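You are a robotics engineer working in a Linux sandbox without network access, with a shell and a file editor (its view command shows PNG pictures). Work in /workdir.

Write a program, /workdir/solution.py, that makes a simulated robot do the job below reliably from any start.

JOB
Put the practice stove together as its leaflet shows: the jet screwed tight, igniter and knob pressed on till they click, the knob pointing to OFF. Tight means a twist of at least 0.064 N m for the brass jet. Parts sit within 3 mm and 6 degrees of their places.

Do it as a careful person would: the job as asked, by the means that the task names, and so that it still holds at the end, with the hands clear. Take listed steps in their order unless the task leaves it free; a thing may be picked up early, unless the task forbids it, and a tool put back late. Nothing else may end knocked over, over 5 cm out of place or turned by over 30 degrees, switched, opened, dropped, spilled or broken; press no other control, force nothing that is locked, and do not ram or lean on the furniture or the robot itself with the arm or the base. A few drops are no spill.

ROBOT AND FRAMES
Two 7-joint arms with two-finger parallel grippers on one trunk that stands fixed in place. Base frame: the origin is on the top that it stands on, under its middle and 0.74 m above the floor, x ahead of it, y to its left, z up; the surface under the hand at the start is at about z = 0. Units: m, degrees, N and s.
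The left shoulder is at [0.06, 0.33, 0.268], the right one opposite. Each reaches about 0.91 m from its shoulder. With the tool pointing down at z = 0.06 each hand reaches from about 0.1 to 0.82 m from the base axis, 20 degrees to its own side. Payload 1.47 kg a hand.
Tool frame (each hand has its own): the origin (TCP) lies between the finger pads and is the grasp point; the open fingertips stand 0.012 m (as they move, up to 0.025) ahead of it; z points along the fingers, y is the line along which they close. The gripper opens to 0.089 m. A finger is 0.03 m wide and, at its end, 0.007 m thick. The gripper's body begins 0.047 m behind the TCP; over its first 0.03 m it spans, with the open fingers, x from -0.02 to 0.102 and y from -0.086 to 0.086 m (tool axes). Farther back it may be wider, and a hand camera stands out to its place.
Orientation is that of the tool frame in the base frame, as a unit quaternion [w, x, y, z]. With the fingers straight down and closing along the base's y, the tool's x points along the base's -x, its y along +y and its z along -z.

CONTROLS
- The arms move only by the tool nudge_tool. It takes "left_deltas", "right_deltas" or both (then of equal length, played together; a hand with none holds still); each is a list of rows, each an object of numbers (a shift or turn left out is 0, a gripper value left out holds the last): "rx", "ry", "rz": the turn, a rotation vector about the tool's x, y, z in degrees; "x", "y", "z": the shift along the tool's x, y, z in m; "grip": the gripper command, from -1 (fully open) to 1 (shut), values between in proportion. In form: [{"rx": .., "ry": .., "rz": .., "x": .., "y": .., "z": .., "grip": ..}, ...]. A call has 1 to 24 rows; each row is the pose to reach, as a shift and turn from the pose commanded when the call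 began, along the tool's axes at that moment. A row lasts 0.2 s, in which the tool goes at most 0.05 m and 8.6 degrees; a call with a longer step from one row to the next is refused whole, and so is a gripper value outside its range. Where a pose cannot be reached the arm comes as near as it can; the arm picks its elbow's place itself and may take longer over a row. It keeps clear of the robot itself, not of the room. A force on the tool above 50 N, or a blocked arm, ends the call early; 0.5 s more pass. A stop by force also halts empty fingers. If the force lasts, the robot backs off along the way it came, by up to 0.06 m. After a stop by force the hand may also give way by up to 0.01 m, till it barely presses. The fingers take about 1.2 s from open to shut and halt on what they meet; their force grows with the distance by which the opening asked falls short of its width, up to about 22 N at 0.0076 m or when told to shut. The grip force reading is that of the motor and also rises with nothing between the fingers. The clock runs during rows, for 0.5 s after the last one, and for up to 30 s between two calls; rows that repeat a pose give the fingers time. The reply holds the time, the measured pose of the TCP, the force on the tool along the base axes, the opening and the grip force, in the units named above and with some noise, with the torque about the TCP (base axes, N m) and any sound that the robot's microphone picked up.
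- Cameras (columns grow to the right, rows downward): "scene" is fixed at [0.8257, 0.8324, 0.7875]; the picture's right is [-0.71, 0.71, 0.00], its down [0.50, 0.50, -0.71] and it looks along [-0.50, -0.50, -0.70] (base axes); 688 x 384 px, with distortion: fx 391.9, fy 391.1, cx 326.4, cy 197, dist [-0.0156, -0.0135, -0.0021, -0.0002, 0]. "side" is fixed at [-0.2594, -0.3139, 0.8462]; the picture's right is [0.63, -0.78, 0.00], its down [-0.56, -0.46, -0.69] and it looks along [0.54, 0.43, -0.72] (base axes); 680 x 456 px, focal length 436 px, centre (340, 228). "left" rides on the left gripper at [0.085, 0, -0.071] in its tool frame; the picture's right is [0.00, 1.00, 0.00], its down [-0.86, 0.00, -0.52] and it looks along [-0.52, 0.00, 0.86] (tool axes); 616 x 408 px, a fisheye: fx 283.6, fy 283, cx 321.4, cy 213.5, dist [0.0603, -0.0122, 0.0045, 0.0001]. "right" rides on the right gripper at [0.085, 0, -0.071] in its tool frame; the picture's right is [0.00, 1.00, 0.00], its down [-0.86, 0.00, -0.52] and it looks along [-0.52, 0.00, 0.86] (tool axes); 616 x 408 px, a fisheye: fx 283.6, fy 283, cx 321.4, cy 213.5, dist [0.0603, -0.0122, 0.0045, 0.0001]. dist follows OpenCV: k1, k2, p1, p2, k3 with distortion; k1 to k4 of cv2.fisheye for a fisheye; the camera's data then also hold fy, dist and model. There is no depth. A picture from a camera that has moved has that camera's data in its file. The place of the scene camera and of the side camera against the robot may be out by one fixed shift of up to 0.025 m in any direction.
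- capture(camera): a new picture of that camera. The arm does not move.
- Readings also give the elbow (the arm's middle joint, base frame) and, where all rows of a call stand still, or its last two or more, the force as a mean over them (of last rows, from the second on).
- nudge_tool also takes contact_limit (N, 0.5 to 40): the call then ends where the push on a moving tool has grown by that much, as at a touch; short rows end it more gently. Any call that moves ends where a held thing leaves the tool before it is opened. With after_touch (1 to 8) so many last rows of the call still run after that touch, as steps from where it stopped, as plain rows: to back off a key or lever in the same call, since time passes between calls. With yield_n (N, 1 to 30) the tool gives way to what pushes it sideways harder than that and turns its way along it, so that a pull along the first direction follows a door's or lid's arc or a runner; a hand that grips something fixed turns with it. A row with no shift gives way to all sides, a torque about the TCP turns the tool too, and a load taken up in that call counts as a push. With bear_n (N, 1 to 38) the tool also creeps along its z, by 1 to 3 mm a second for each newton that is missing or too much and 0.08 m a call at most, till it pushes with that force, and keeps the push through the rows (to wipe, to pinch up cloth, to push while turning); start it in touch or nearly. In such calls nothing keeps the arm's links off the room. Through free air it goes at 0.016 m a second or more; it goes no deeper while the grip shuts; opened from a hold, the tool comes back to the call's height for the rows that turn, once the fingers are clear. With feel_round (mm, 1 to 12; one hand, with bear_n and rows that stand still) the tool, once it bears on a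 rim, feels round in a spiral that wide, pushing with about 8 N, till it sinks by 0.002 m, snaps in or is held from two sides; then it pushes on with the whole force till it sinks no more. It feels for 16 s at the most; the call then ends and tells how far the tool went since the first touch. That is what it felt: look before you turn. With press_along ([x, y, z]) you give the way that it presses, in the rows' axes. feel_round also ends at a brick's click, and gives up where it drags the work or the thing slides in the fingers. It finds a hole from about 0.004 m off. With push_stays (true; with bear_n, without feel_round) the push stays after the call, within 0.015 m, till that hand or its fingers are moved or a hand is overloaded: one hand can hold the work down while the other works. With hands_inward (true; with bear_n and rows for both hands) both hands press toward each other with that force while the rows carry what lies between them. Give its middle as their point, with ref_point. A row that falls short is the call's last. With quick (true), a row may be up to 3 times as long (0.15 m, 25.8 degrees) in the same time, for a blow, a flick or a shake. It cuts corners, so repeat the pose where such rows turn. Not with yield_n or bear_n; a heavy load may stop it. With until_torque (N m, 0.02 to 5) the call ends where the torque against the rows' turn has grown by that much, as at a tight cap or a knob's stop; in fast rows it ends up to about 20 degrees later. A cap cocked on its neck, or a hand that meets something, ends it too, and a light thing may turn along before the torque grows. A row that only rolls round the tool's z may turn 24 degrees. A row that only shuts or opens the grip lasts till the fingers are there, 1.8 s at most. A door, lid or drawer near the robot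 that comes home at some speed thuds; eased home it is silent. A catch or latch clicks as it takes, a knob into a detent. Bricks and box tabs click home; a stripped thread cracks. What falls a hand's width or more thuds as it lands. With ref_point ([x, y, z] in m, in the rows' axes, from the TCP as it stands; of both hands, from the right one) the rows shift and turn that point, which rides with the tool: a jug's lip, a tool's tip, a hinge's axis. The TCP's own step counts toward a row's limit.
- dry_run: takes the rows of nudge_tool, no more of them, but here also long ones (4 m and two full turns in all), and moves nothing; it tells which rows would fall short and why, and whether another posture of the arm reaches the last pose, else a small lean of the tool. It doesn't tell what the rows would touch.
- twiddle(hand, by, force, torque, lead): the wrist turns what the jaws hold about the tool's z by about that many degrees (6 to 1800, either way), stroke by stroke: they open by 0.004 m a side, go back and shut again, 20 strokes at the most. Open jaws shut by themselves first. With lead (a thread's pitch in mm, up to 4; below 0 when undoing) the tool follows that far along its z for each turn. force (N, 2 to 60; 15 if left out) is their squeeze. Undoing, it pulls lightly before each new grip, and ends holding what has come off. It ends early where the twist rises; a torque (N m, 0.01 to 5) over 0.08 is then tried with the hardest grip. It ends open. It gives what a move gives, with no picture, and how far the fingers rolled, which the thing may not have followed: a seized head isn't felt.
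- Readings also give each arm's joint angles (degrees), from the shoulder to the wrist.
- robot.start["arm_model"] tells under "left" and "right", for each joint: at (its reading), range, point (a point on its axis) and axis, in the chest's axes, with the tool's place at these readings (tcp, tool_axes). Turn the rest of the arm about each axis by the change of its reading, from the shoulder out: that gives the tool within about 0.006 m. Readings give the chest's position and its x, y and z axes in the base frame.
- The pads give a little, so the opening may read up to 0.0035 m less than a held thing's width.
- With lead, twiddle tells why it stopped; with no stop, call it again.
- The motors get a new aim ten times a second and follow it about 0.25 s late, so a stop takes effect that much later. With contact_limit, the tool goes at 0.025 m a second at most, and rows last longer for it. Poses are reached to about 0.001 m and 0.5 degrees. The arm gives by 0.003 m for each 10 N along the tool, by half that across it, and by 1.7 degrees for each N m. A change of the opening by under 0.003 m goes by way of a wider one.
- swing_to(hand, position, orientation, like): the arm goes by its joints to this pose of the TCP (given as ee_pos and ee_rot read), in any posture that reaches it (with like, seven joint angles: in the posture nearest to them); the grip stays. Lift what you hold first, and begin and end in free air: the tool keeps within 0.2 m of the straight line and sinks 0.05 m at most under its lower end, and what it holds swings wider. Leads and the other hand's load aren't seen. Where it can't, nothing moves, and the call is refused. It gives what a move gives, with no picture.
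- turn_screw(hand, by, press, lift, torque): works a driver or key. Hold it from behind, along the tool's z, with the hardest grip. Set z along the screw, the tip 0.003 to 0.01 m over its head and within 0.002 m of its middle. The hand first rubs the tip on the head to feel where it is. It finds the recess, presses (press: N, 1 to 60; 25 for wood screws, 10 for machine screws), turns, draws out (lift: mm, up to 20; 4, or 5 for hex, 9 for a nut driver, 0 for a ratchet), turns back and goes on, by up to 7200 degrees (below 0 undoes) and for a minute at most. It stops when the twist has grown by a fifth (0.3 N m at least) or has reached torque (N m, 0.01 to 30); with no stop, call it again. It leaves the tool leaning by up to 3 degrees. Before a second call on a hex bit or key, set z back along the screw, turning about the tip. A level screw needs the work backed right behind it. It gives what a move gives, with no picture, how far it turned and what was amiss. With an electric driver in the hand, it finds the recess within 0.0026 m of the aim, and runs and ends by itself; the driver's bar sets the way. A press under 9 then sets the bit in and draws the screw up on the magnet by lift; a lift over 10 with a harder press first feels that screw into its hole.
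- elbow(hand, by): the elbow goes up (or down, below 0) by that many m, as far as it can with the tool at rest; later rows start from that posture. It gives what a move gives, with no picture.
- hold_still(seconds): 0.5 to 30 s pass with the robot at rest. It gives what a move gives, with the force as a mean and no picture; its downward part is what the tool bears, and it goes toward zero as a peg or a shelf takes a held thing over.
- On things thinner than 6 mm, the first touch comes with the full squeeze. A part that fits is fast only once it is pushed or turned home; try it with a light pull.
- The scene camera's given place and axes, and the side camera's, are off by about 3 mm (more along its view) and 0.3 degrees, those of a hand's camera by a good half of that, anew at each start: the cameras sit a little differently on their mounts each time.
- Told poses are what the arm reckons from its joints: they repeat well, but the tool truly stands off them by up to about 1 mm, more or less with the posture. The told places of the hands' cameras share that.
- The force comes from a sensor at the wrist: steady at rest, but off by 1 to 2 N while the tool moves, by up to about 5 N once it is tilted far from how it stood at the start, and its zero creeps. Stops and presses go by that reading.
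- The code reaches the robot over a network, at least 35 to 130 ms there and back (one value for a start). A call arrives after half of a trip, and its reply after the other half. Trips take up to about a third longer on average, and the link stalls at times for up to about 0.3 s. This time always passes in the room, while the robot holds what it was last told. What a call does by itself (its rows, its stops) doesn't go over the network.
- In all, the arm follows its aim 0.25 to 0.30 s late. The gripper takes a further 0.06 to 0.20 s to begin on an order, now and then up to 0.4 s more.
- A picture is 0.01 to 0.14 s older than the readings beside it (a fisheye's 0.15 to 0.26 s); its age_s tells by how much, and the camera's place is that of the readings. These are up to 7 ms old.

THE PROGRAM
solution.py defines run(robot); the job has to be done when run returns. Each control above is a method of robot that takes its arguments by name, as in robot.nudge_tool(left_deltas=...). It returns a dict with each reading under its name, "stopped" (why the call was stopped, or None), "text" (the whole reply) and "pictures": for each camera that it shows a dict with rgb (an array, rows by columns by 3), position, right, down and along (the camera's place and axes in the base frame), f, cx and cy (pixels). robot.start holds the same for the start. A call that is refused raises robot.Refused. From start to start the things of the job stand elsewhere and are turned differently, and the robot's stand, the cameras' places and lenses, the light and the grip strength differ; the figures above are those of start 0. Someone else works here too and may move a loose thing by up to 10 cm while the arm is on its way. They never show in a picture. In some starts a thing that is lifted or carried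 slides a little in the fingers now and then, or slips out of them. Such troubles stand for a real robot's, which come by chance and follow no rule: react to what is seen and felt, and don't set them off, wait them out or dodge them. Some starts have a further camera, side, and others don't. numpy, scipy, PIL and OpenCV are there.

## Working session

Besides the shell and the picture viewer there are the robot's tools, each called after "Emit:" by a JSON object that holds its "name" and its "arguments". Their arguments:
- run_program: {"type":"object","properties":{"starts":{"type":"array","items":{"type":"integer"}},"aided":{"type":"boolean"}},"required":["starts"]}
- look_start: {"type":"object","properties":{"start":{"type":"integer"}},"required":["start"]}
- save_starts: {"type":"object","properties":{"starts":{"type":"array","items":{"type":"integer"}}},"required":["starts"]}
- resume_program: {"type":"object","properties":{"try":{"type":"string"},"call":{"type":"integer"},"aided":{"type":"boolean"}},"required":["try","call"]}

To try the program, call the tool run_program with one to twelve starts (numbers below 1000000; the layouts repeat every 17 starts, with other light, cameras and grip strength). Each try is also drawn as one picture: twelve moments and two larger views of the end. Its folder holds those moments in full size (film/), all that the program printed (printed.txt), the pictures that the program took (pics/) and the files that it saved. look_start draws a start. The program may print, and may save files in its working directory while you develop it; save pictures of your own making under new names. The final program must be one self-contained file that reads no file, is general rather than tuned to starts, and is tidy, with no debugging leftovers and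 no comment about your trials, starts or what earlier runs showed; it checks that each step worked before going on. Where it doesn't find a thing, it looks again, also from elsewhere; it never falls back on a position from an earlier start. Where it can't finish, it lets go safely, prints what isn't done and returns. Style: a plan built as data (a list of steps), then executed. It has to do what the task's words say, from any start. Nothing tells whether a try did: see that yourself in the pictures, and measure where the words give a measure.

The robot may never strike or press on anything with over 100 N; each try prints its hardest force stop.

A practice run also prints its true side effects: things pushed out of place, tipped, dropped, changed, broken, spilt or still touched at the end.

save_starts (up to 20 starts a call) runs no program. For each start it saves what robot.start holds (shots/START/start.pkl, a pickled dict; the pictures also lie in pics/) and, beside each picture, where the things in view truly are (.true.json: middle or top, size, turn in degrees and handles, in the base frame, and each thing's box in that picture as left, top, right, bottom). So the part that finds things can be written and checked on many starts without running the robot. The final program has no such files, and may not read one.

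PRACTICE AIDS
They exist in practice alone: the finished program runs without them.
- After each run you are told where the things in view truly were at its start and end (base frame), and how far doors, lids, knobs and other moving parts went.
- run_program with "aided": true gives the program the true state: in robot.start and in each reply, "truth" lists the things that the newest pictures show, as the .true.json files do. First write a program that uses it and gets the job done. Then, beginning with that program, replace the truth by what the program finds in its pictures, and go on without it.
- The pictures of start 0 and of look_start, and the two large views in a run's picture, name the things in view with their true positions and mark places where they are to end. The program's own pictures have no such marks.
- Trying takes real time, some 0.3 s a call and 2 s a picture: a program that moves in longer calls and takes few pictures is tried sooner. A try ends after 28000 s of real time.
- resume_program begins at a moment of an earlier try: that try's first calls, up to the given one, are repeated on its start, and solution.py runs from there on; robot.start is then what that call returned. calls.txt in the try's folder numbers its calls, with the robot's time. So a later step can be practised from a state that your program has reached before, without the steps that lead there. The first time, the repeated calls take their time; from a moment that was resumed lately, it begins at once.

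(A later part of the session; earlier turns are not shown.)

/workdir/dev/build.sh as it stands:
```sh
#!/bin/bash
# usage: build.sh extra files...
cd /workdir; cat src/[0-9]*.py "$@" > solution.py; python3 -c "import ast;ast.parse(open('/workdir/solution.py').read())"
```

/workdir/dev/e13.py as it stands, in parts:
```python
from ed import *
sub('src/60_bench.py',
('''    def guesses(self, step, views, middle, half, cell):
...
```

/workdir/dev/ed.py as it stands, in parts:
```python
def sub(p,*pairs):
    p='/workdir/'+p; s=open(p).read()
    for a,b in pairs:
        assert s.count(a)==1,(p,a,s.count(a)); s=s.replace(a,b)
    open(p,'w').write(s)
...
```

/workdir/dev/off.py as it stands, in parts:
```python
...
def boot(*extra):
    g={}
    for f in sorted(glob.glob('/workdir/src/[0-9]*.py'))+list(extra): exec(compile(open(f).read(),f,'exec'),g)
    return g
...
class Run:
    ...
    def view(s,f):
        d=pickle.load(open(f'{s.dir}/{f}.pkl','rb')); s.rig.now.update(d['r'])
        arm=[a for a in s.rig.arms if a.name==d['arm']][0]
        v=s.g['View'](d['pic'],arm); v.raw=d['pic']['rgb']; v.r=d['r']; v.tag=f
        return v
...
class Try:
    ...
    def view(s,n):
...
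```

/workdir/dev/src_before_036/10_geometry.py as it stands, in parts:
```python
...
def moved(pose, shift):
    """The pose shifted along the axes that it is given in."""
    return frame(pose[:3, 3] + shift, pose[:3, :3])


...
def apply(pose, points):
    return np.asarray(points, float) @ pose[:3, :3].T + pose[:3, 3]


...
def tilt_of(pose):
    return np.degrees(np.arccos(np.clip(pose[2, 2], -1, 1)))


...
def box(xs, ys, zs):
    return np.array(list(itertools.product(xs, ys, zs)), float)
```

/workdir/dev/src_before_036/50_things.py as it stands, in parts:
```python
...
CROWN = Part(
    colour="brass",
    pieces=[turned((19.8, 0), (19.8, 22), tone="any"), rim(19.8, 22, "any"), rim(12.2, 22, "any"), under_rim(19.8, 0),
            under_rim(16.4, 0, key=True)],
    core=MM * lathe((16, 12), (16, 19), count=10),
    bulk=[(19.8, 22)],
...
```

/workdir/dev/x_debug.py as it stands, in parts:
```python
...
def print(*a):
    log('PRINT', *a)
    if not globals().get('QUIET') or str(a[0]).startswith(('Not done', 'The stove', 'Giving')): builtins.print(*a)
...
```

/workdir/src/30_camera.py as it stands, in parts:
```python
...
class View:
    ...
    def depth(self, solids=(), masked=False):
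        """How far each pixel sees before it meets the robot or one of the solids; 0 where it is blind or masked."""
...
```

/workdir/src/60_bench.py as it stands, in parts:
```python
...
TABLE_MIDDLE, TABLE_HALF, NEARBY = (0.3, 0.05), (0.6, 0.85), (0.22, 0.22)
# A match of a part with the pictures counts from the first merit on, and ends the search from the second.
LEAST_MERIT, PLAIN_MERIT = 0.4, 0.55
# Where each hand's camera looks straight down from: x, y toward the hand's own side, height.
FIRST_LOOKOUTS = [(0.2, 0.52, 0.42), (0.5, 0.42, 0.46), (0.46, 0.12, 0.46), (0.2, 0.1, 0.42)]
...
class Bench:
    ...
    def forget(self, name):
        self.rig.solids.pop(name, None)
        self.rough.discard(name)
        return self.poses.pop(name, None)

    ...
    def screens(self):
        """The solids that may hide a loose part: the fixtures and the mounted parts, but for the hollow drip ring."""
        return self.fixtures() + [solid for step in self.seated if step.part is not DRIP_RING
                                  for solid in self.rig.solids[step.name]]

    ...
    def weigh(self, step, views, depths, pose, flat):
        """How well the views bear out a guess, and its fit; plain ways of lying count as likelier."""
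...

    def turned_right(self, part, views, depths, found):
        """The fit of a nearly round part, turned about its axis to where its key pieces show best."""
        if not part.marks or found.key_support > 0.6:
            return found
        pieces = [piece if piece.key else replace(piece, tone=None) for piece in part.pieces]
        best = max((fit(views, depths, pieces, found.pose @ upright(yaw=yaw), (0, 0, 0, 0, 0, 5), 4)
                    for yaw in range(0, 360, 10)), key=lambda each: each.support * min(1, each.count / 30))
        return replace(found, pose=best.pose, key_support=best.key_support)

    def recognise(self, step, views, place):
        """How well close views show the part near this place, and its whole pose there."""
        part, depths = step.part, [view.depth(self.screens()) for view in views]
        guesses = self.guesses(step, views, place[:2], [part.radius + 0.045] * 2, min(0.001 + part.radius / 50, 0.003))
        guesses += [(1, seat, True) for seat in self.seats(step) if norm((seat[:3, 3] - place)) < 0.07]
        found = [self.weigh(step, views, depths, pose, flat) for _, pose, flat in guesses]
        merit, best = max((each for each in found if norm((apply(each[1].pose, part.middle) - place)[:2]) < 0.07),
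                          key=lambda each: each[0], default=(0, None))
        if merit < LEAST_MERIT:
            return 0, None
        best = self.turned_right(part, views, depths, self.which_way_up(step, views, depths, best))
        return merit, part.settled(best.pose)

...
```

```bash
cd /workdir; cat src/00_head.py src/90_plan.py src/50_things.py
```

```text
"""Puts the practice stove together as its leaflet shows.

The hands' cameras find the things by laying their known shapes on the pictures. Each step of PLAN then takes one
part, measures how it sits in the fingers, brings it into its seat by touch, fastens it if need be, and checks it.
A part that has been moved or has slipped is looked for again and fetched."""
import itertools
from dataclasses import dataclass, field, replace

import cv2
import numpy as np
from numpy.linalg import inv, norm
from scipy import ndimage
from scipy.sparse.csgraph import dijkstra
from scipy.spatial import ConvexHull
from scipy.spatial.transform import Rotation

# ---------------------------------------------------------------- the plan

@dataclass(eq=False)
class Step:
    """A part and the seats that it may take, in the stove's frame.

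    It comes straight down from the height entry over the seat, no farther than lowest, and counts as gone in
    below entered. force is the push while it feels for its seat, which it always does if its far side catches
    without the hand feeling it. It is then looked at, and may be off sideways, in height and in degrees by slack;
    with no slack, it is the fastening that proves its fit."""
    name: str
    part: Part
    seats: list
    entry: float
    entered: float = 0.003
    lowest: float = -0.004
    force: float = 5.0
    catches: bool = False
    slack: tuple = (0.0027, 0.0025, 4.5)
    fasten: object = None

    @property
    def central(self):
        return norm(self.seats[0][:2, 3]) < 0.001


def on_stove(height, x=0.0, y=0.0):
    return [upright(x, y, STOVE_HEIGHT + height)]


PLAN = [
    Step("igniter", IGNITER, on_stove(0, x=0.053), entry=0.012, entered=0.004, force=8, slack=None,
         fasten=press_till_click),
    Step("jet", JET, on_stove(0), entry=0.009, entered=0.006, slack=None, fasten=screw_tight),
    Step("drip ring", DRIP_RING, on_stove(0), entry=0.034, entered=0.007, force=4, catches=True,
         slack=(0.0027, 0.0016, 1.2)),
    Step("burner cup", CUP, on_stove(0), entry=0.034),
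    Step("flame ring", FLAME_RING, on_stove(0.018), entry=0.018),
    Step("flame ring cover", COVER, on_stove(0.030), entry=0.008, lowest=0.0015),
    Step("crown", CROWN, on_stove(0.029), entry=0.012, lowest=-0.001),
    Step("crown cap", CAP, on_stove(0.045), entry=0.008),
    *(Step(f"pan prong {number}", PRONG, SOCKETS, entry=0.026, entered=0.012, lowest=-0.01,
           slack=(0.004, 0.003, 4.5)) for number in (1, 2, 3, 4)),
    Step("knob", KNOB, on_stove(0.002, y=-0.15), entry=0.013, entered=0.005, force=8, fasten=press_till_click),
]


def look_at_everything(bench):
    for _ in range(3):
        try:
            return bench.survey()
        except MISHAPS as trouble:
            print(trouble)
    raise Hopeless("the things on the table cannot be made out")


def carry_out(plan, bench):
    """Takes the steps in order. Of several like parts, one that is out of reach waits until the others are away."""
    for _, alike in itertools.groupby(plan, lambda step: step.part):
        fitters = [Fitter(bench, step) for step in alike]
        while fitters:
            fitter = fitters.pop(0)
            if not fitter.perform():
                fitters.append(fitter)


def run(robot):
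    rig = Rig(robot)
    bench = Bench(rig, PLAN)
    try:
        look_at_everything(bench)
        carry_out(PLAN, bench)
    except Hopeless as reason:
        print(f"Giving up: {reason}")
    for arm in rig.arms:
        try:
            arm.park()
        except Trouble as trouble:
            print(trouble)
    left = [step.name for step in PLAN if step not in bench.seated]
    print(f"Not done: {', '.join(left)}" if left else "The stove is put together.")
# ---------------------------------------------------------------- the things (shapes in mm)

MM = 0.001


def turned(*profile, tone=None, **how):
    return Piece(MM * lathe(*profile, count=48), tone, **how)


def rim(radius, height, tone):
    return turned((radius, height), tone=tone, solid=False)


def under_rim(radius, height, key=False):
    return turned((radius, height), tone="any", solid=False, key=key, under=True)


def slab(xs, ys, zs, tone=None, **how):
    return Piece(MM * box(xs, ys, zs), tone, **how)


def prism(corners, ys, tone=None, **how):
    """A flat piece with these (x, z) corners."""
    return Piece(MM * np.array([(x, y, z) for x, z in corners for y in ys], float), tone, **how)


def placed(pose, piece):
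    return replace(piece, points=apply(pose, piece.points))


def border(points, margin, height, count=20):
    """Even spots round the outline that the points have from above."""
    grown = (points[:, None, :2] + circle(margin, 0, count=16)[:, :2]).reshape(-1, 2)
    hull = cv2.convexHull(grown.astype(np.float32))[:, 0]
    hull = np.vstack([hull, hull[:1]])
    ends = np.r_[0, np.cumsum(norm(np.diff(hull, axis=0), axis=1))]
    along = np.linspace(0, ends[-1], count, endpoint=False)
    return np.c_[np.interp(along, ends, hull[:, 0]), np.interp(along, ends, hull[:, 1]), np.full(count, height)]


@dataclass
class Fixture:
    """A thing that stays where it is: the colours that spots on it show, its outlines, and the room it takes."""
    name: str
    spots: list
    pieces: list
    blocks: list

    def solids(self, pose):
        return [Solid.block(pose @ place, *(MM * np.array(extent))) for place, extent in self.blocks]


# The stove's frame lies under the burner's middle; x runs from the spindle toward the OFF mark.
STOVE_HEIGHT = 0.07
STOVE_TOP = ((-112, 112), (-196, 112))
SOCKETS = [upright(yaw=45 + 90 * number) @ upright(0.112, z=STOVE_HEIGHT, yaw=180) for number in range(4)]
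STOVE = Fixture(
    "stove",
    [("pale", MM * box((-100, -35, 35, 100), (-185, -120, -30, 30, 102), (70,))),
     ("black", np.array([apply(socket, (0, 0, 0.016)) for socket in SOCKETS])),
     ("not pale", border(MM * box(*STOVE_TOP, (0,)), 0.02, 0.05, 30))],
    [*(placed(socket, slab((-14.35, 14.35), (-8.35, 8.35), (0, 23.4), "dark", lowest=0.074)) for socket in SOCKETS),
     Piece(MM * np.array([(21.5, -150, 70), (29, -146, 70), (29, -154, 70)]), "red")],
    [(upright(), (*STOVE_TOP, (0, 70))), (upright(), ((-9, 9), (-224, -196), (20, 50))),
     *((socket, ((-14.4, 14.4), (-8.4, 8.4), (0, 23.4))) for socket in SOCKETS)])

# The leaflet's frame lies under the middle of its lower edge; it leans back along x.
LEAFLET_LEAN = frame(rotation=spin((0, 27, 0)))
LEAFLET = Fixture(
    "leaflet",
    [("pale", apply(LEAFLET_LEAN, MM * box((0,), np.linspace(-200, 200, 6), (10, 100, 200, 288)))),
     ("not table", MM * np.r_[box((8,), np.linspace(-202, 202, 8), (0,)), box((70, 130, 185), (-202, 202), (0,))]),
     ("table", MM * box((-8,), np.linspace(-200, 200, 8), (0,))),
     ("table", MM * box((0, 30, 60), (-220, 220), (0,)))],
    [placed(LEAFLET_LEAN, slab((0,), (-210, 210), (0, 297), "light"))],
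    [(LEAFLET_LEAN, ((0, 6), (-210, 210), (0, 297))), (upright(), ((0, 193), (-210, 210), (0, 4))),
     (upright(), ((100, 193), (-210, 210), (0, 200)))])

# Spots near the edge of the stove's top, where a level hand can stand a part up.
LEDGES = MM * np.r_[box((-88, 88), (-172, -125, 0), (70,)), box((-45, 45), (-172,), (70,)), [(0, 88, 70)]]

# The holder's x runs along the prongs' arms.
SLOTS = [frame((-0.026, y, 0.0085), spin((0, 1.5, 0))) for y in (-0.075, -0.025, 0.025, 0.075)]
HOLDER_BLOCKS = [((-45, 45), (-100, 100), (0, 8)), ((-45, -5), (-100, 100), (0, 36))]
HOLDER = Fixture(
    "prong holder",
    [("wood", MM * np.r_[box((0, 35), (-93, -50, 0, 50, 93), (8,)), box((-24,), (-93, -50, 0, 50, 93), (32,))]),
     ("not wood", border(MM * box((-45, 45), (-100, 100), (0,)), 0.012, 0.012))],
    [slab(*block, "red") for block in HOLDER_BLOCKS], [(upright(), block) for block in HOLDER_BLOCKS])


@dataclass
class Hold:
    """The pads hold a part where it has this width: out from its axis by reach, with the fingertips at the
    height tips and the tool turned by one of the turns.

    A hold from the side has a pitch, goes deeper by depth, may stop the part short of its seat, and may be rolled.
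    A leaning tool holds the part by aside nearer to the pads' lower corner."""
    width: float
    tips: float
    reach: float = 0.0
    turns: tuple = (0,)
    pitch: float = 0.0
    depth: float = 0.0
    short: float = 0.0
    roll: float = 0.0
    aside: float = 0.008


@dataclass(eq=False)
class Part:
    """A loose part, in a frame at the middle of its foot.

    core holds points inside its material, bulk the drums (radius, height) and blocks that it fills, and bore the
    radius of its hole. It looks the same after a turn by symmetry degrees (0 if it is round); marks show its turn.
    The first of its holds serves to mount it, the others to fetch it out of a tight place, its side_holds to take
    it where it has fallen over, and its under_holds where it lies upside down. Turned over about the height waist,
    it has much the same outline. rests are the ways it lies on a level top."""
    colour: str
    pieces: list
    core: np.ndarray
    bulk: list
    holds: list
    side_holds: list = field(default_factory=list)
    under_holds: list = field(default_factory=list)
    waist: float = 0.0
    rests: list = field(default_factory=lambda: [upright()])
    bore: float = 0.0
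    symmetry: int = 0
    marks: list = field(default_factory=list)

    @property
    def corners(self):
        return np.vstack([piece.points for piece in self.pieces])

    @property
    def middle(self):
        return (self.corners.min(0) + self.corners.max(0)) / 2

    @property
    def radius(self):
        return norm(self.corners - self.middle, axis=1).max()

    @property
    def alike(self):
        return [upright(yaw=yaw) for yaw in range(0, 360, self.symmetry or 30)]

    def settled(self, pose):
        """Of the poses that look like this one, the one whose x points down the most."""
        yaw = np.degrees(np.arctan2(-pose[2, 1], -pose[2, 0])) if tilt_of(pose) > 10 else 0
        return pose @ upright(yaw=self.symmetry * round(yaw / self.symmetry) if self.symmetry else yaw)

    def yaws(self, rest, step):
        """The turns about the upright in which the resting part looks different."""
        return np.arange(0, 360 if 10 < tilt_of(rest) < 170 else self.symmetry or 1, step)

    def spots(self, rest, ground):
        """The colours that show on and round the part as it rests."""
        corners = apply(rest, self.corners)
        height = np.ptp(corners[:, 2])
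        margin = min(0.004 + 0.25 * height, 0.013)
        around = border(corners, margin, apply(rest, self.core)[:, 2].mean())
        if self.bore:
            around = np.r_[around, apply(rest, circle(self.bore - margin, height / 2, count=8))]
        return [(self.colour, apply(rest, self.core)), (ground, around),
                *((colour or ground, apply(rest, points)) for colour, points in self.marks)]

    def shell(self):
        """Points a little outside the part."""
        points = self.middle + (self.radius + 0.008) * np.random.default_rng(0).uniform(-1, 1, (6000, 3))
        gap = np.min([solid.distance(points) for solid in self.solids(upright())], axis=0)
        hole = circle(self.bore - 0.008, self.middle[2], count=8 if self.bore else 0)
        return np.r_[points[(gap > 0.004) & (gap < 0.008)][:36], hole]

    def solids(self, pose):
        return [(Solid.drum if len(each) == 2 else Solid.block)(pose, *(MM * np.array(each))) for each in self.bulk]

    def balls(self, tool):
        """Balls round the part in the frame of the tool that holds it."""
        points = np.unique(np.round(np.r_[self.corners, self.core] / 0.012) * 0.012, axis=0)
        return np.c_[apply(inv(tool), points), np.full(len(points), 0.009)]

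    def grips(self, holds, leans=(0,), most_skew=0):
        """Each hold with the tool's pose in the part's frame.

        The tool leans about the line of the fingers' closing; skewed, it also tips toward one finger."""
        grips = []
        for hold, lean, side in itertools.product(holds, leans, (-1, 1) if most_skew else (0,)):
            aside, skew = np.clip(lean / 15, -1, 1) * hold.aside, side * min(np.degrees(0.006 / hold.width), most_skew)
            lift = np.abs(np.sin(np.radians((lean, skew)))) @ (FINGER_HALF_WIDTH - abs(aside), hold.width / 2 + 0.0025)
            leaning = (upright(z=hold.depth - lift, yaw=hold.roll)
                       @ frame(rotation=spin((0, lean, 0)) @ spin((skew, 0, 0)))
                       @ frame((aside, 0, -fingertip(hold.width))))
            grips += [(hold, alike @ tool_pose((hold.reach, 0, hold.tips), turn, hold.pitch) @ leaning)
                      for alike in self.alike for turn in hold.turns]
        centres, radii = HAND_BALLS[:, :3], HAND_BALLS[:, 3]
        return [(hold, grip) for hold, grip in grips
                if all((solid.distance(centres) > radii).all() for solid in self.solids(inv(grip)))]


def on_its_side(radius, middle):
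    return frame((-middle, 0, radius), spin((0, 90, 0)))


def upside_down(height):
    return frame(height * UP, spin((180, 0, 0)))


ANY_TURN = tuple(range(0, 360, 15))
ACROSS = (90, -90)
IGNITER = Part(
    colour="white",
    pieces=[turned((6.5, 0), (6.5, 11.4), (3.3, 27.9), tone="any"), turned((1, 27), (1, 34))],
    core=MM * lathe((3, 3), (3, 9), (2, 15), (0, 23), count=4),
    bulk=[(6.5, 34)],
    holds=[Hold(0.013, 0.007), Hold(0.013, 0.005, turns=(0, 15))],
    side_holds=[Hold(0.013, 0.0185, pitch=90, depth=0.0045)],
    rests=[upright(), on_its_side(0.0065, 0.012)])
JET = Part(
    colour="brass",
    pieces=[Piece(MM * np.r_[apply(upright(yaw=30), lathe((8, 0), (8, 10.6), count=6)), lathe((3.1, 16))], "any"),
            rim(3.1, 16, "light")],
    core=MM * lathe((4, 4), (3, 10), count=6),
    bulk=[(8, 16)],
    holds=[Hold(0.014, 0.003, turns=(90,)), Hold(0.015, 0.003, turns=(0, 15, 30, 45))],
    side_holds=[Hold(0.015, 0.0185, pitch=90, depth=0.005)],
    rests=[upright(), on_its_side(0.007, 0.007)],
    symmetry=60)
DRIP_RING = Part(
    colour="not table",
    pieces=[rim(88.5, 13.2, "any"), rim(86.3, 13.2, "dark"), rim(65.8, 3.1, "dark"), turned((86, 0), solid=False)],
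    core=MM * lathe((72, 5), (83, 10), count=16),
    bulk=[(88.5, 13.2)],
    holds=[Hold(0.003, 0.006, 0.087, ACROSS, aside=0)],
    bore=0.066)
CUP = Part(
    colour="grey",
    pieces=[turned((43.7, 0), (43.7, 23.6)), rim(43.7, 23.6, "any"), rim(36.3, 23.6, "any"), rim(13.9, 35.5, "any"),
            rim(9.5, 35.5, "dark"), slab((40, 57.6), (8.3, 11.7), (0, 11.8), "any", key=True),
            slab((40, 57.6), (-11.7, -8.3), (0, 11.8), "any", key=True)],
    core=MM * lathe((40, 21), (25, 12), count=12),
    bulk=[(43.7, 23.6), (14, 35.5), ((40, 57.6), (-12, 12), (0, 12))],
    holds=[Hold(0.0275, 0.018, turns=range(90, 271, 30)), Hold(0.0275, 0.018, turns=ANY_TURN)],
    symmetry=360,
    marks=[("grey", MM * box((50, 53, 56), (-10, 10), (10,))), (None, MM * box((53, 57), (-19, 0, 19), (10,)))])
FLAME_RING = Part(
    colour="brass",
    pieces=[rim(45.8, 17.2, "any"), rim(30.2, 17.2, "any"), under_rim(45.8, 6.3), under_rim(30.2, 0),
            under_rim(33.8, 0, key=True)],
    core=MM * lathe((34, 13), (42, 13), count=12),
    bulk=[(45.8, 17.2)],
    holds=[Hold(0.019, 0.009, 0.0365, ACROSS, aside=0)],
    under_holds=[Hold(0.069, 0.0055, pitch=180, aside=0.014)],
    waist=0.0116,
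    rests=[upright(), upside_down(0.0172)],
    bore=0.03)
COVER = Part(
    colour="black",
    pieces=[turned((48.2, 5.8), (48.2, 9.5), tone="any"), rim(25.2, 9.7, "any"), under_rim(25.2, 0),
            under_rim(29, 0, key=True)],
    core=MM * lathe((30, 8), (44, 8), count=12),
    bulk=[(48.2, 9.7)],
    holds=[Hold(0.028, 0.005, 0.034, ACROSS, aside=0)],
    under_holds=[Hold(0.058, 0.005, pitch=180, aside=0.014)],
    waist=0.0077,
    rests=[upright(), upside_down(0.0097)],
    bore=0.025)
CROWN = Part(
    colour="brass",
    pieces=[turned((19.8, 0), (19.8, 22), tone="any"), rim(19.8, 22, "any"), rim(12.2, 22, "any"), under_rim(19.8, 0),
            under_rim(16.4, 0, key=True)],
    core=MM * lathe((16, 12), (16, 19), count=10),
    bulk=[(19.8, 22)],
    holds=[Hold(0.04, 0.014), Hold(0.04, 0.012, turns=(0, 15))],
    side_holds=[Hold(0.04, 0.021, pitch=90, depth=0.01)],
    under_holds=[Hold(0.04, 0.018, pitch=180)],
    waist=0.011,
    rests=[upright(), on_its_side(0.0198, 0.011), upside_down(0.022)])
CAP = Part(
    colour="black",
    pieces=[turned((21.5, 5.7), (21.5, 10.5), (10, 13), tone="dark"), under_rim(10, 0, key=True)],
    core=MM * lathe((8, 8), (17, 8), count=10),
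    bulk=[(21.5, 13)],
    holds=[Hold(0.043, 0.004), Hold(0.043, 0.004, turns=(0, 15))],
    under_holds=[Hold(0.043, 0.012, pitch=180, aside=0.012)],
    waist=0.0081,
    rests=[upright(), upside_down(0.013)])
PRONG = Part(
    colour="black",
    pieces=[prism([(-10, 0), (10, 0), (10, 73.3), (-4, 73.3), (-10, 66.6)], (-5, 5), "dark"),
            prism([(0, 50.8), (72.4, 66.9), (72.4, 73.3), (0, 73.3)], (-5, 5), "dark")],
    core=MM * np.r_[box((-5, 5), (0,), (5, 39, 52, 65)), box(np.linspace(16, 70, 6), (0,), (69.5,))],
    bulk=[((-10, 10), (-5, 5), (0, 73.3)), ((0, 72.4), (-5, 5), (51, 73.3))],
    holds=[Hold(0.01, 0.045, 0.008, (0, 180)),
           *(Hold(0.01, 0.066, 0.045, (0, 180), pitch, 0.013) for pitch in range(-90, 91, 30)),
           *(Hold(width, z, x, ACROSS, pitch, 0.004, roll=roll) for pitch in (90, -90) for width, z, x, roll
             in ((0.02, 0.005, 0, 0), (0.02, 0.02, 0, 0), (0.02, 0.035, 0, 0), (0.017, 0.065, 0.038, 90),
                 (0.012, 0.067, 0.062, 90)))],
    side_holds=[*(Hold(0.01, 0.059, 0.012, (0, 180), pitch, 0.013) for pitch in range(-90, 91, 15)),
                Hold(0.02, 0.0228, 0, ACROSS, -45, -0.0086), Hold(0.02, 0.0288, 0, ACROSS, -60, -0.0035, 0.004),
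                Hold(0.02, 0.0288, 0, ACROSS, 60, -0.0035, 0.004), Hold(0.02, 0.033, 0, ACROSS, 90, 0.0045, 0.008)],
    rests=[frame((-0.045, 0, 0.0073), spin((0, 47, 0))), frame((0.037, 0, 0.01), spin((0, -90, 0))),
           *(frame((-0.02, side * 0.05, 0.005), spin((side * 90, 0, 0))) for side in (1, -1))],
    symmetry=360)
KNOB = Part(
    colour="red",
    pieces=[turned((18.9, 0), (18.9, 7.9), tone="red"),
            prism([(-17.7, 6), (17.7, 6), (17.7, 24.4), (15.5, 26.9), (-15.5, 26.9), (-17.7, 24.4)],
                  (-5.9, 5.9), "red"),
            slab((2.7, 15.9), (-1.7, 1.7), (26.9,), "light", solid=False, key=True)],
    core=MM * np.r_[circle(14, 5, count=10), box((-14, -7), (-3, 3), (24,))],
    bulk=[(18.9, 26.9)],
    holds=[Hold(0.013, 0.013, turns=(0, 180)), Hold(0.0378, 0.002, turns=ANY_TURN)],
    side_holds=[Hold(0.0378, 0.0185, 0, ANY_TURN, 90, 0.008)],
    symmetry=360,
    marks=[("lightest", MM * box((6, 10, 14), (0,), (27,)))])
```

```bash
cd /workdir/dev; cat ed.py; cat > w6.py <<'EOF'
from off import *
import time
g=boot(); globals().update(g); np.set_printoptions(precision=1,suppress=True,linewidth=200)
t=Try(g,'037_start98'); st=t.steps['crown']; b=t.bench; rows=[]
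for ns,place in (((17,18,19),(.288,.077,.11)),((23,24,25),(.3195,.0595,.1089))):
    V=[t.view(n) for n in ns]; b.forget('crown'); D=[v.depth(b.screens()) for v in V]; T=np.array([x for x in V[0].r['truth'] if x['name']=='brass crown'][0]['centre'])
    t0=time.process_time()
    m,P=b.recognise(st,V,np.array(place))
    print('recognise %.2f'%m,(apply(P,CROWN.middle)-T)*1000,'%.0f'%tilt_of(P),'%.1fs'%(time.process_time()-t0))
    for k in range(3):
        t0=time.process_time()
        c=[b.weigh(st,V,D,moved(P,s),False) for s in 0.005*np.r_[np.eye(3),-np.eye(3)]]
        print('   ',' '.join('%.2f'%a for a,_ in c))
        m2,f=max(c,key=lambda e:e[0])
        if m2>m: m,P=m2,f.pose
        print(' polish %.2f'%m,(apply(P,CROWN.middle)-T)*1000,'%.0f'%tilt_of(P),'%.1fs'%(time.process_time()-t0))
EOF
OMP_NUM_THREADS=1 python3 w6.py
```

```text
def sub(p,*pairs):
    p='/workdir/'+p; s=open(p).read()
    for a,b in pairs:
        assert s.count(a)==1,(p,a,s.count(a)); s=s.replace(a,b)
    open(p,'w').write(s)
def between(p,a,b,new):
    p='/workdir/'+p; s=open(p).read(); i=s.index(a); j=s.index(b,i+1) if b else len(s)
    open(p,'w').write(s[:i]+new+s[j:])
recognise 0.43 [-1.3 -3.8 -8.2] 20 3.5s
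    0.44 0.41 0.39 0.41 0.36 0.40
 polish 0.44 [-0.1 -3.5 -7.2] 15 0.4s
    0.38 0.80 0.74 0.42 0.41 0.45
 polish 0.80 [-0.1  0.4 -0.9] 22 0.4s
    0.81 0.82 0.80 0.80 0.80 0.80
 polish 0.82 [-0.1  0.4 -0.9] 22 0.4s
recognise 0.55 [-0.   0.7 -2.3] 8 3.2s
    0.76 0.80 0.80 0.52 0.39 0.55
 polish 0.80 [ 0.1  0.5 -0.8] 21 0.3s
    0.79 0.80 0.79 0.76 0.76 0.80
 polish 0.80 [ 0.1  0.5 -0.8] 21 0.4s
    0.79 0.80 0.79 0.76 0.76 0.80
 polish 0.80 [ 0.1  0.5 -0.8] 21 0.4s
```

```bash
cd /workdir/dev; python3 - <<'EOF'
from ed import *
sub('src/60_bench.py',
("""# A match of a part with the pictures counts from the first merit on, and ends the search from the second.
LEAST_MERIT, PLAIN_MERIT = 0.4, 0.55
""","""# A match of a part with the pictures counts from the first merit on, ends the search from the second, and leaves no
# doubt about the part's pose from the third.
LEAST_MERIT, PLAIN_MERIT, CLEAR_MERIT = 0.4, 0.55, 0.7
"""),
("""    def turned_right(self, part, views, depths, found):""",
'''    def polish(self, step, views, depths, match):
        """A clear match (merit, fit) close to this one, or else this one."""
        tries = [match]
        while tries[-1][0] < CLEAR_MERIT and len(tries) < 4:
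            tries.append(max((self.weigh(step, views, depths, moved(tries[-1][1].pose, shift), False)
                              for shift in 0.005 * np.r_[np.eye(3), -np.eye(3)]), key=lambda each: each[0]))
        return tries[-1] if tries[-1][0] >= CLEAR_MERIT else match

    def turned_right(self, part, views, depths, found):'''),
("""            return 0, None
        best = self.turned_right(""","""            return 0, None
        merit, best = self.polish(step, views, depths, (merit, best))
        best = self.turned_right("""))
EOF
OMP_NUM_THREADS=1 python3 w6.py | grep recog; cat h1.py | head -40; ls
```

```text
recognise 0.43 [-1.3 -3.8 -8.2] 20 4.8s
recognise 0.80 [ 0.1  0.5 -0.8] 21 3.9s
# offline planning test: layouts, optionally with the target moved
from off import *
g=boot(); globals().update(g); np.set_printoptions(precision=0,suppress=True,linewidth=200)
TN={'igniter':'spark igniter','jet':'brass jet','flame ring':'brass flame ring','crown':'brass crown','knob':'stove knob'}
def tp(t):
    n=t['name']; p=tpose(g,t)
    if n=='stove leaflet': p=p@upright(0,-.0965,0,90)
    if n=='prong holder': p=p@upright(yaw=90)
    return p
def world(s):
    rb=shot(s); rig=Rig(rb); b=Bench(rig,PLAN); T={t['name']:tp(t) for t in rb.start['truth']}; G=np.stack(np.meshgrid(np.arange(-.1,.7,.03),np.arange(-.45,.7,.03),0),-1).reshape(-1,3); b.bare_spots=G; b.bare_room=np.minimum(np.minimum(G[:,0]+.1,.7-G[:,0]),np.minimum(G[:,1]+.45,.7-G[:,1]))
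    b.table_edges=ConvexHull([(-.08,-.55),(.72,-.55),(.72,.72),(-.08,.72)]).equations
    b.note('stove',STOVE,T['practice stove']); b.note('leaflet',LEAFLET,T['stove leaflet']); b.note('prong holder',HOLDER,T['prong holder'])
    for st in PLAN:
        n=TN.get(st.name,st.name)
        if st.part is PRONG: b.note(st.name,st.part,T['prong holder']@SLOTS[int(st.name[-1])-1])
        elif n in T: b.note(st.name,st.part,T[n])
    log=[]
    def setq(arm,q):
        P=arm.chain.pose(q); rig.now[arm.name+'_joint angles']=q; rig.now[arm.name+'_ee_pos']=P[:3,3]; rig.now[arm.name+'_ee_rot']=np.roll(Rotation.from_matrix(P[:3,:3]).as_quat(),1)
    def call(control,**k):
        if control=='swing_to':
            arm=[a for a in rig.arms if a.name==k['hand']][0]; setq(arm,np.array(k['like'])); log.append(k['position'][2])
        if control=='nudge_tool':
            for a in rig.arms:
                rows=k.get(a.name+'_deltas')
                if rows and 'grip' in rows[-1]: rig.now[a.name+'_opening']=(1-rows[-1]['grip'])/2*FULL_OPENING
        return dict(stopped=None,text='')
    rig.call=call
    for a in rig.arms: setq(a,a.rest)
    return rig,b,None,log
def do(rig,b,W,log,st):
    out=''; W=Fitter(b,st)
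    for k in range(3):
        e=W.hover(); e.grip=e.planned; arm=e.arm; lean=180-tilt_of(e.grip); P=b.forget(st.name)
        rig.now[arm.name+'_opening']=e.hold.width; arm.take(st.part.balls(e.grip)); del log[:]
        ok=arm.travel(e.end) or arm.go_to_any([moved(e.goal@e.grip,(st.entry+.035)*UP)]) is not None; arm.take(None)
        if not ok: raise Trouble('no carry')
        out+=arm.name[0]+('F' if e.posture[5]<0 else '')+(f'[lean {lean:.0f} from {P[:2,3]*1000}]' if not e.to_seat or lean>1 else '')+f'{(max(log)-(arm.pose[2,3] if e.to_seat else 0))*100:.0f}/{len(log)} '
        b.note(st.name,st.part,e.goal)
base0.py
build.sh
c1.py
cam.py
camL.pkl
dims.py
e1.py
e10.py
e11.py
e12.py
e13.py
e2.py
e3.py
e4.py
e5.py
e6.py
e7.py
e8.py
e9.py
ed.py
f1.py
f2.py
f3.py
g1.py
g2.py
g3.py
g4.py
h1.py
h2.py
h3.py
h4.py
h5.py
h6.py
h7.py
h8.py
h9.py
k1.py
k2.py
k3.py
kin0.py
m1.py
m2.py
m3.py
meas.py
off.py
p1.py
p2.py
p3.py
p4.py
p5.py
ps.py
r1.py
r2.py
r3.py
r4.py
r5.py
r6.py
s1.py
s2.py
s3.py
sheet.py
show_parts.py
solution_019.py
solution_029.py
solution_036.py
src_before_026
src_before_029
src_before_031
src_before_033
src_before_036
sum.sh
t1.py
t10.py
t2.py
t3.py
t4.py
t5.py
t6.py
t7.py
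t8.py
t9.py
u1.py
u2.py
u3.py
u4.py
u5.py
u6.py
v1.py
v2.py
v3.py
v4.py
v5.py
v6.py
v7.py
w1.py
w2.py
w3.py
w4.py
w5.py
w6.py
x_asm.py
x_common.py
x_debug.py
x_drop.py
x_drop2.py
x_flip.py
x_move.py
x_on.py
x_only.py
x_parts.py
x_rings.py
x_seated.py
x_survey.py
x_t.py
```

```bash
cd /workdir/dev; python3 - <<'EOF'
from ed import *
sub('src/60_bench.py',
("""        tries = [match]
        while tries[-1][0] < CLEAR_MERIT and len(tries) < 4:
            tries.append(max((self.weigh(step, views, depths, moved(tries[-1][1].pose, shift), False)
                              for shift in 0.005 * np.r_[np.eye(3), -np.eye(3)]), key=lambda each: each[0]))
""","""        tries, shifts = [match], 0.005 * np.r_[np.eye(3), -np.eye(3), box((-1, 1), (-1, 1), (-1, 1))]
        while tries[-1][0] < CLEAR_MERIT and len(tries) < 3:
            tries.append(max((self.weigh(step, views, depths, moved(tries[-1][1].pose, shift), False)
                              for shift in shifts), key=lambda each: each[0]))
"""))
EOF
OMP_NUM_THREADS=1 python3 w6.py | grep recog; tail -20 h1.py; (time OMP_NUM_THREADS=1 timeout 500 python3 h1.py 0 4 13) 2>&1 | tail -12
```

```text
recognise 0.78 [-0.   0.4 -0.9] 21 4.6s
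recognise 0.80 [ 0.1  0.5 -0.8] 21 4.1s
    out=''; W=Fitter(b,st)
    for k in range(3):
        e=W.hover(); e.grip=e.planned; arm=e.arm; lean=180-tilt_of(e.grip); P=b.forget(st.name)
        rig.now[arm.name+'_opening']=e.hold.width; arm.take(st.part.balls(e.grip)); del log[:]
        ok=arm.travel(e.end) or arm.go_to_any([moved(e.goal@e.grip,(st.entry+.035)*UP)]) is not None; arm.take(None)
        if not ok: raise Trouble('no carry')
        out+=arm.name[0]+('F' if e.posture[5]<0 else '')+(f'[lean {lean:.0f} from {P[:2,3]*1000}]' if not e.to_seat or lean>1 else '')+f'{(max(log)-(arm.pose[2,3] if e.to_seat else 0))*100:.0f}/{len(log)} '
        b.note(st.name,st.part,e.goal)
        if e.to_seat: b.seated[st]=inv(b.stove)@e.goal; return out
    raise Trouble('loop')
if __name__=='__main__':
  for s in map(int,sys.argv[1:]):
    rig,b,W,log=world(s); t0=time.time(); out=[]
    for st in PLAN:
        if st.name not in b.poses: out.append(st.name+' unseen'); continue
        P=b.poses[st.name]
        try: out.append(do(rig,b,W,log,st))
        except Trouble as e:
            out.append(f'**{st.name} {P[:2,3]*1000}: {e}**'); P=b.seats(st)[0]; b.note(st.name,st.part,P); b.seated[st]=inv(b.stove)@P
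    print(s,'%.0fs'%(time.time()-t0),'|'.join(out),flush=True)
0 38s l5/6 |lF[lean 0 from [165. 201.]]33/13 l0/6 |l12/8 |l[lean 15 from [240. 419.]]12/1 l0/4 |l0/6 |l0/6 |l0/4 |l1/7 |l6/7 |r6/9 |l1/4 |l5/4 |lF[lean 0 from [115. 215.]]14/7 r1/3 
4 31s lF[lean 15 from [164. 271.]]10/5 l5/4 |l[lean 30 from [139. 414.]]10/3 l5/7 |l0/6 |l0/4 |l0/8 |l1/4 |rF9/8 |r1/6 |r0/6 |r0/4 |r5/6 |l5/8 |l[lean 0 from [  57. -126.]]7/1 l1/7 
13 29s l[lean 30 from [148. 392.]]10/3 l5/8 |l[lean 15 from [233. 410.]]11/3 l5/6 |l5/5 |l0/4 |l0/6 |r1/5 |l0/4 |l12/8 |r0/6 |r0/4 |r5/6 |l0/6 |rF1/11 

real	1m38.771s
user	1m37.596s
sys	0m0.723s
```

```bash
cd /workdir; dev/build.sh; awk 'length>120' solution.py | wc -l; cp solution.py dev/solution_038.py; python3 -m pyflakes solution.py 2>&1 | head; cat dev/sum.sh
```

```text
0
python3.13: No module named pyflakes
#!/bin/bash
# usage: sum.sh batch
for r in /workdir/runs/$1_start*; do echo "== $(basename $r)"; grep -E "PRINT|DROP at|RECOGNISE.*False|insert False|SITS False|REFUSED|pop|Traceback|Error|survey misses \[.+\]|end, real" $r/log.txt | sed -E 's/^\[([0-9]+) [0-9]+s\]/\1/' | cut -c1-${2:-140}; done
```

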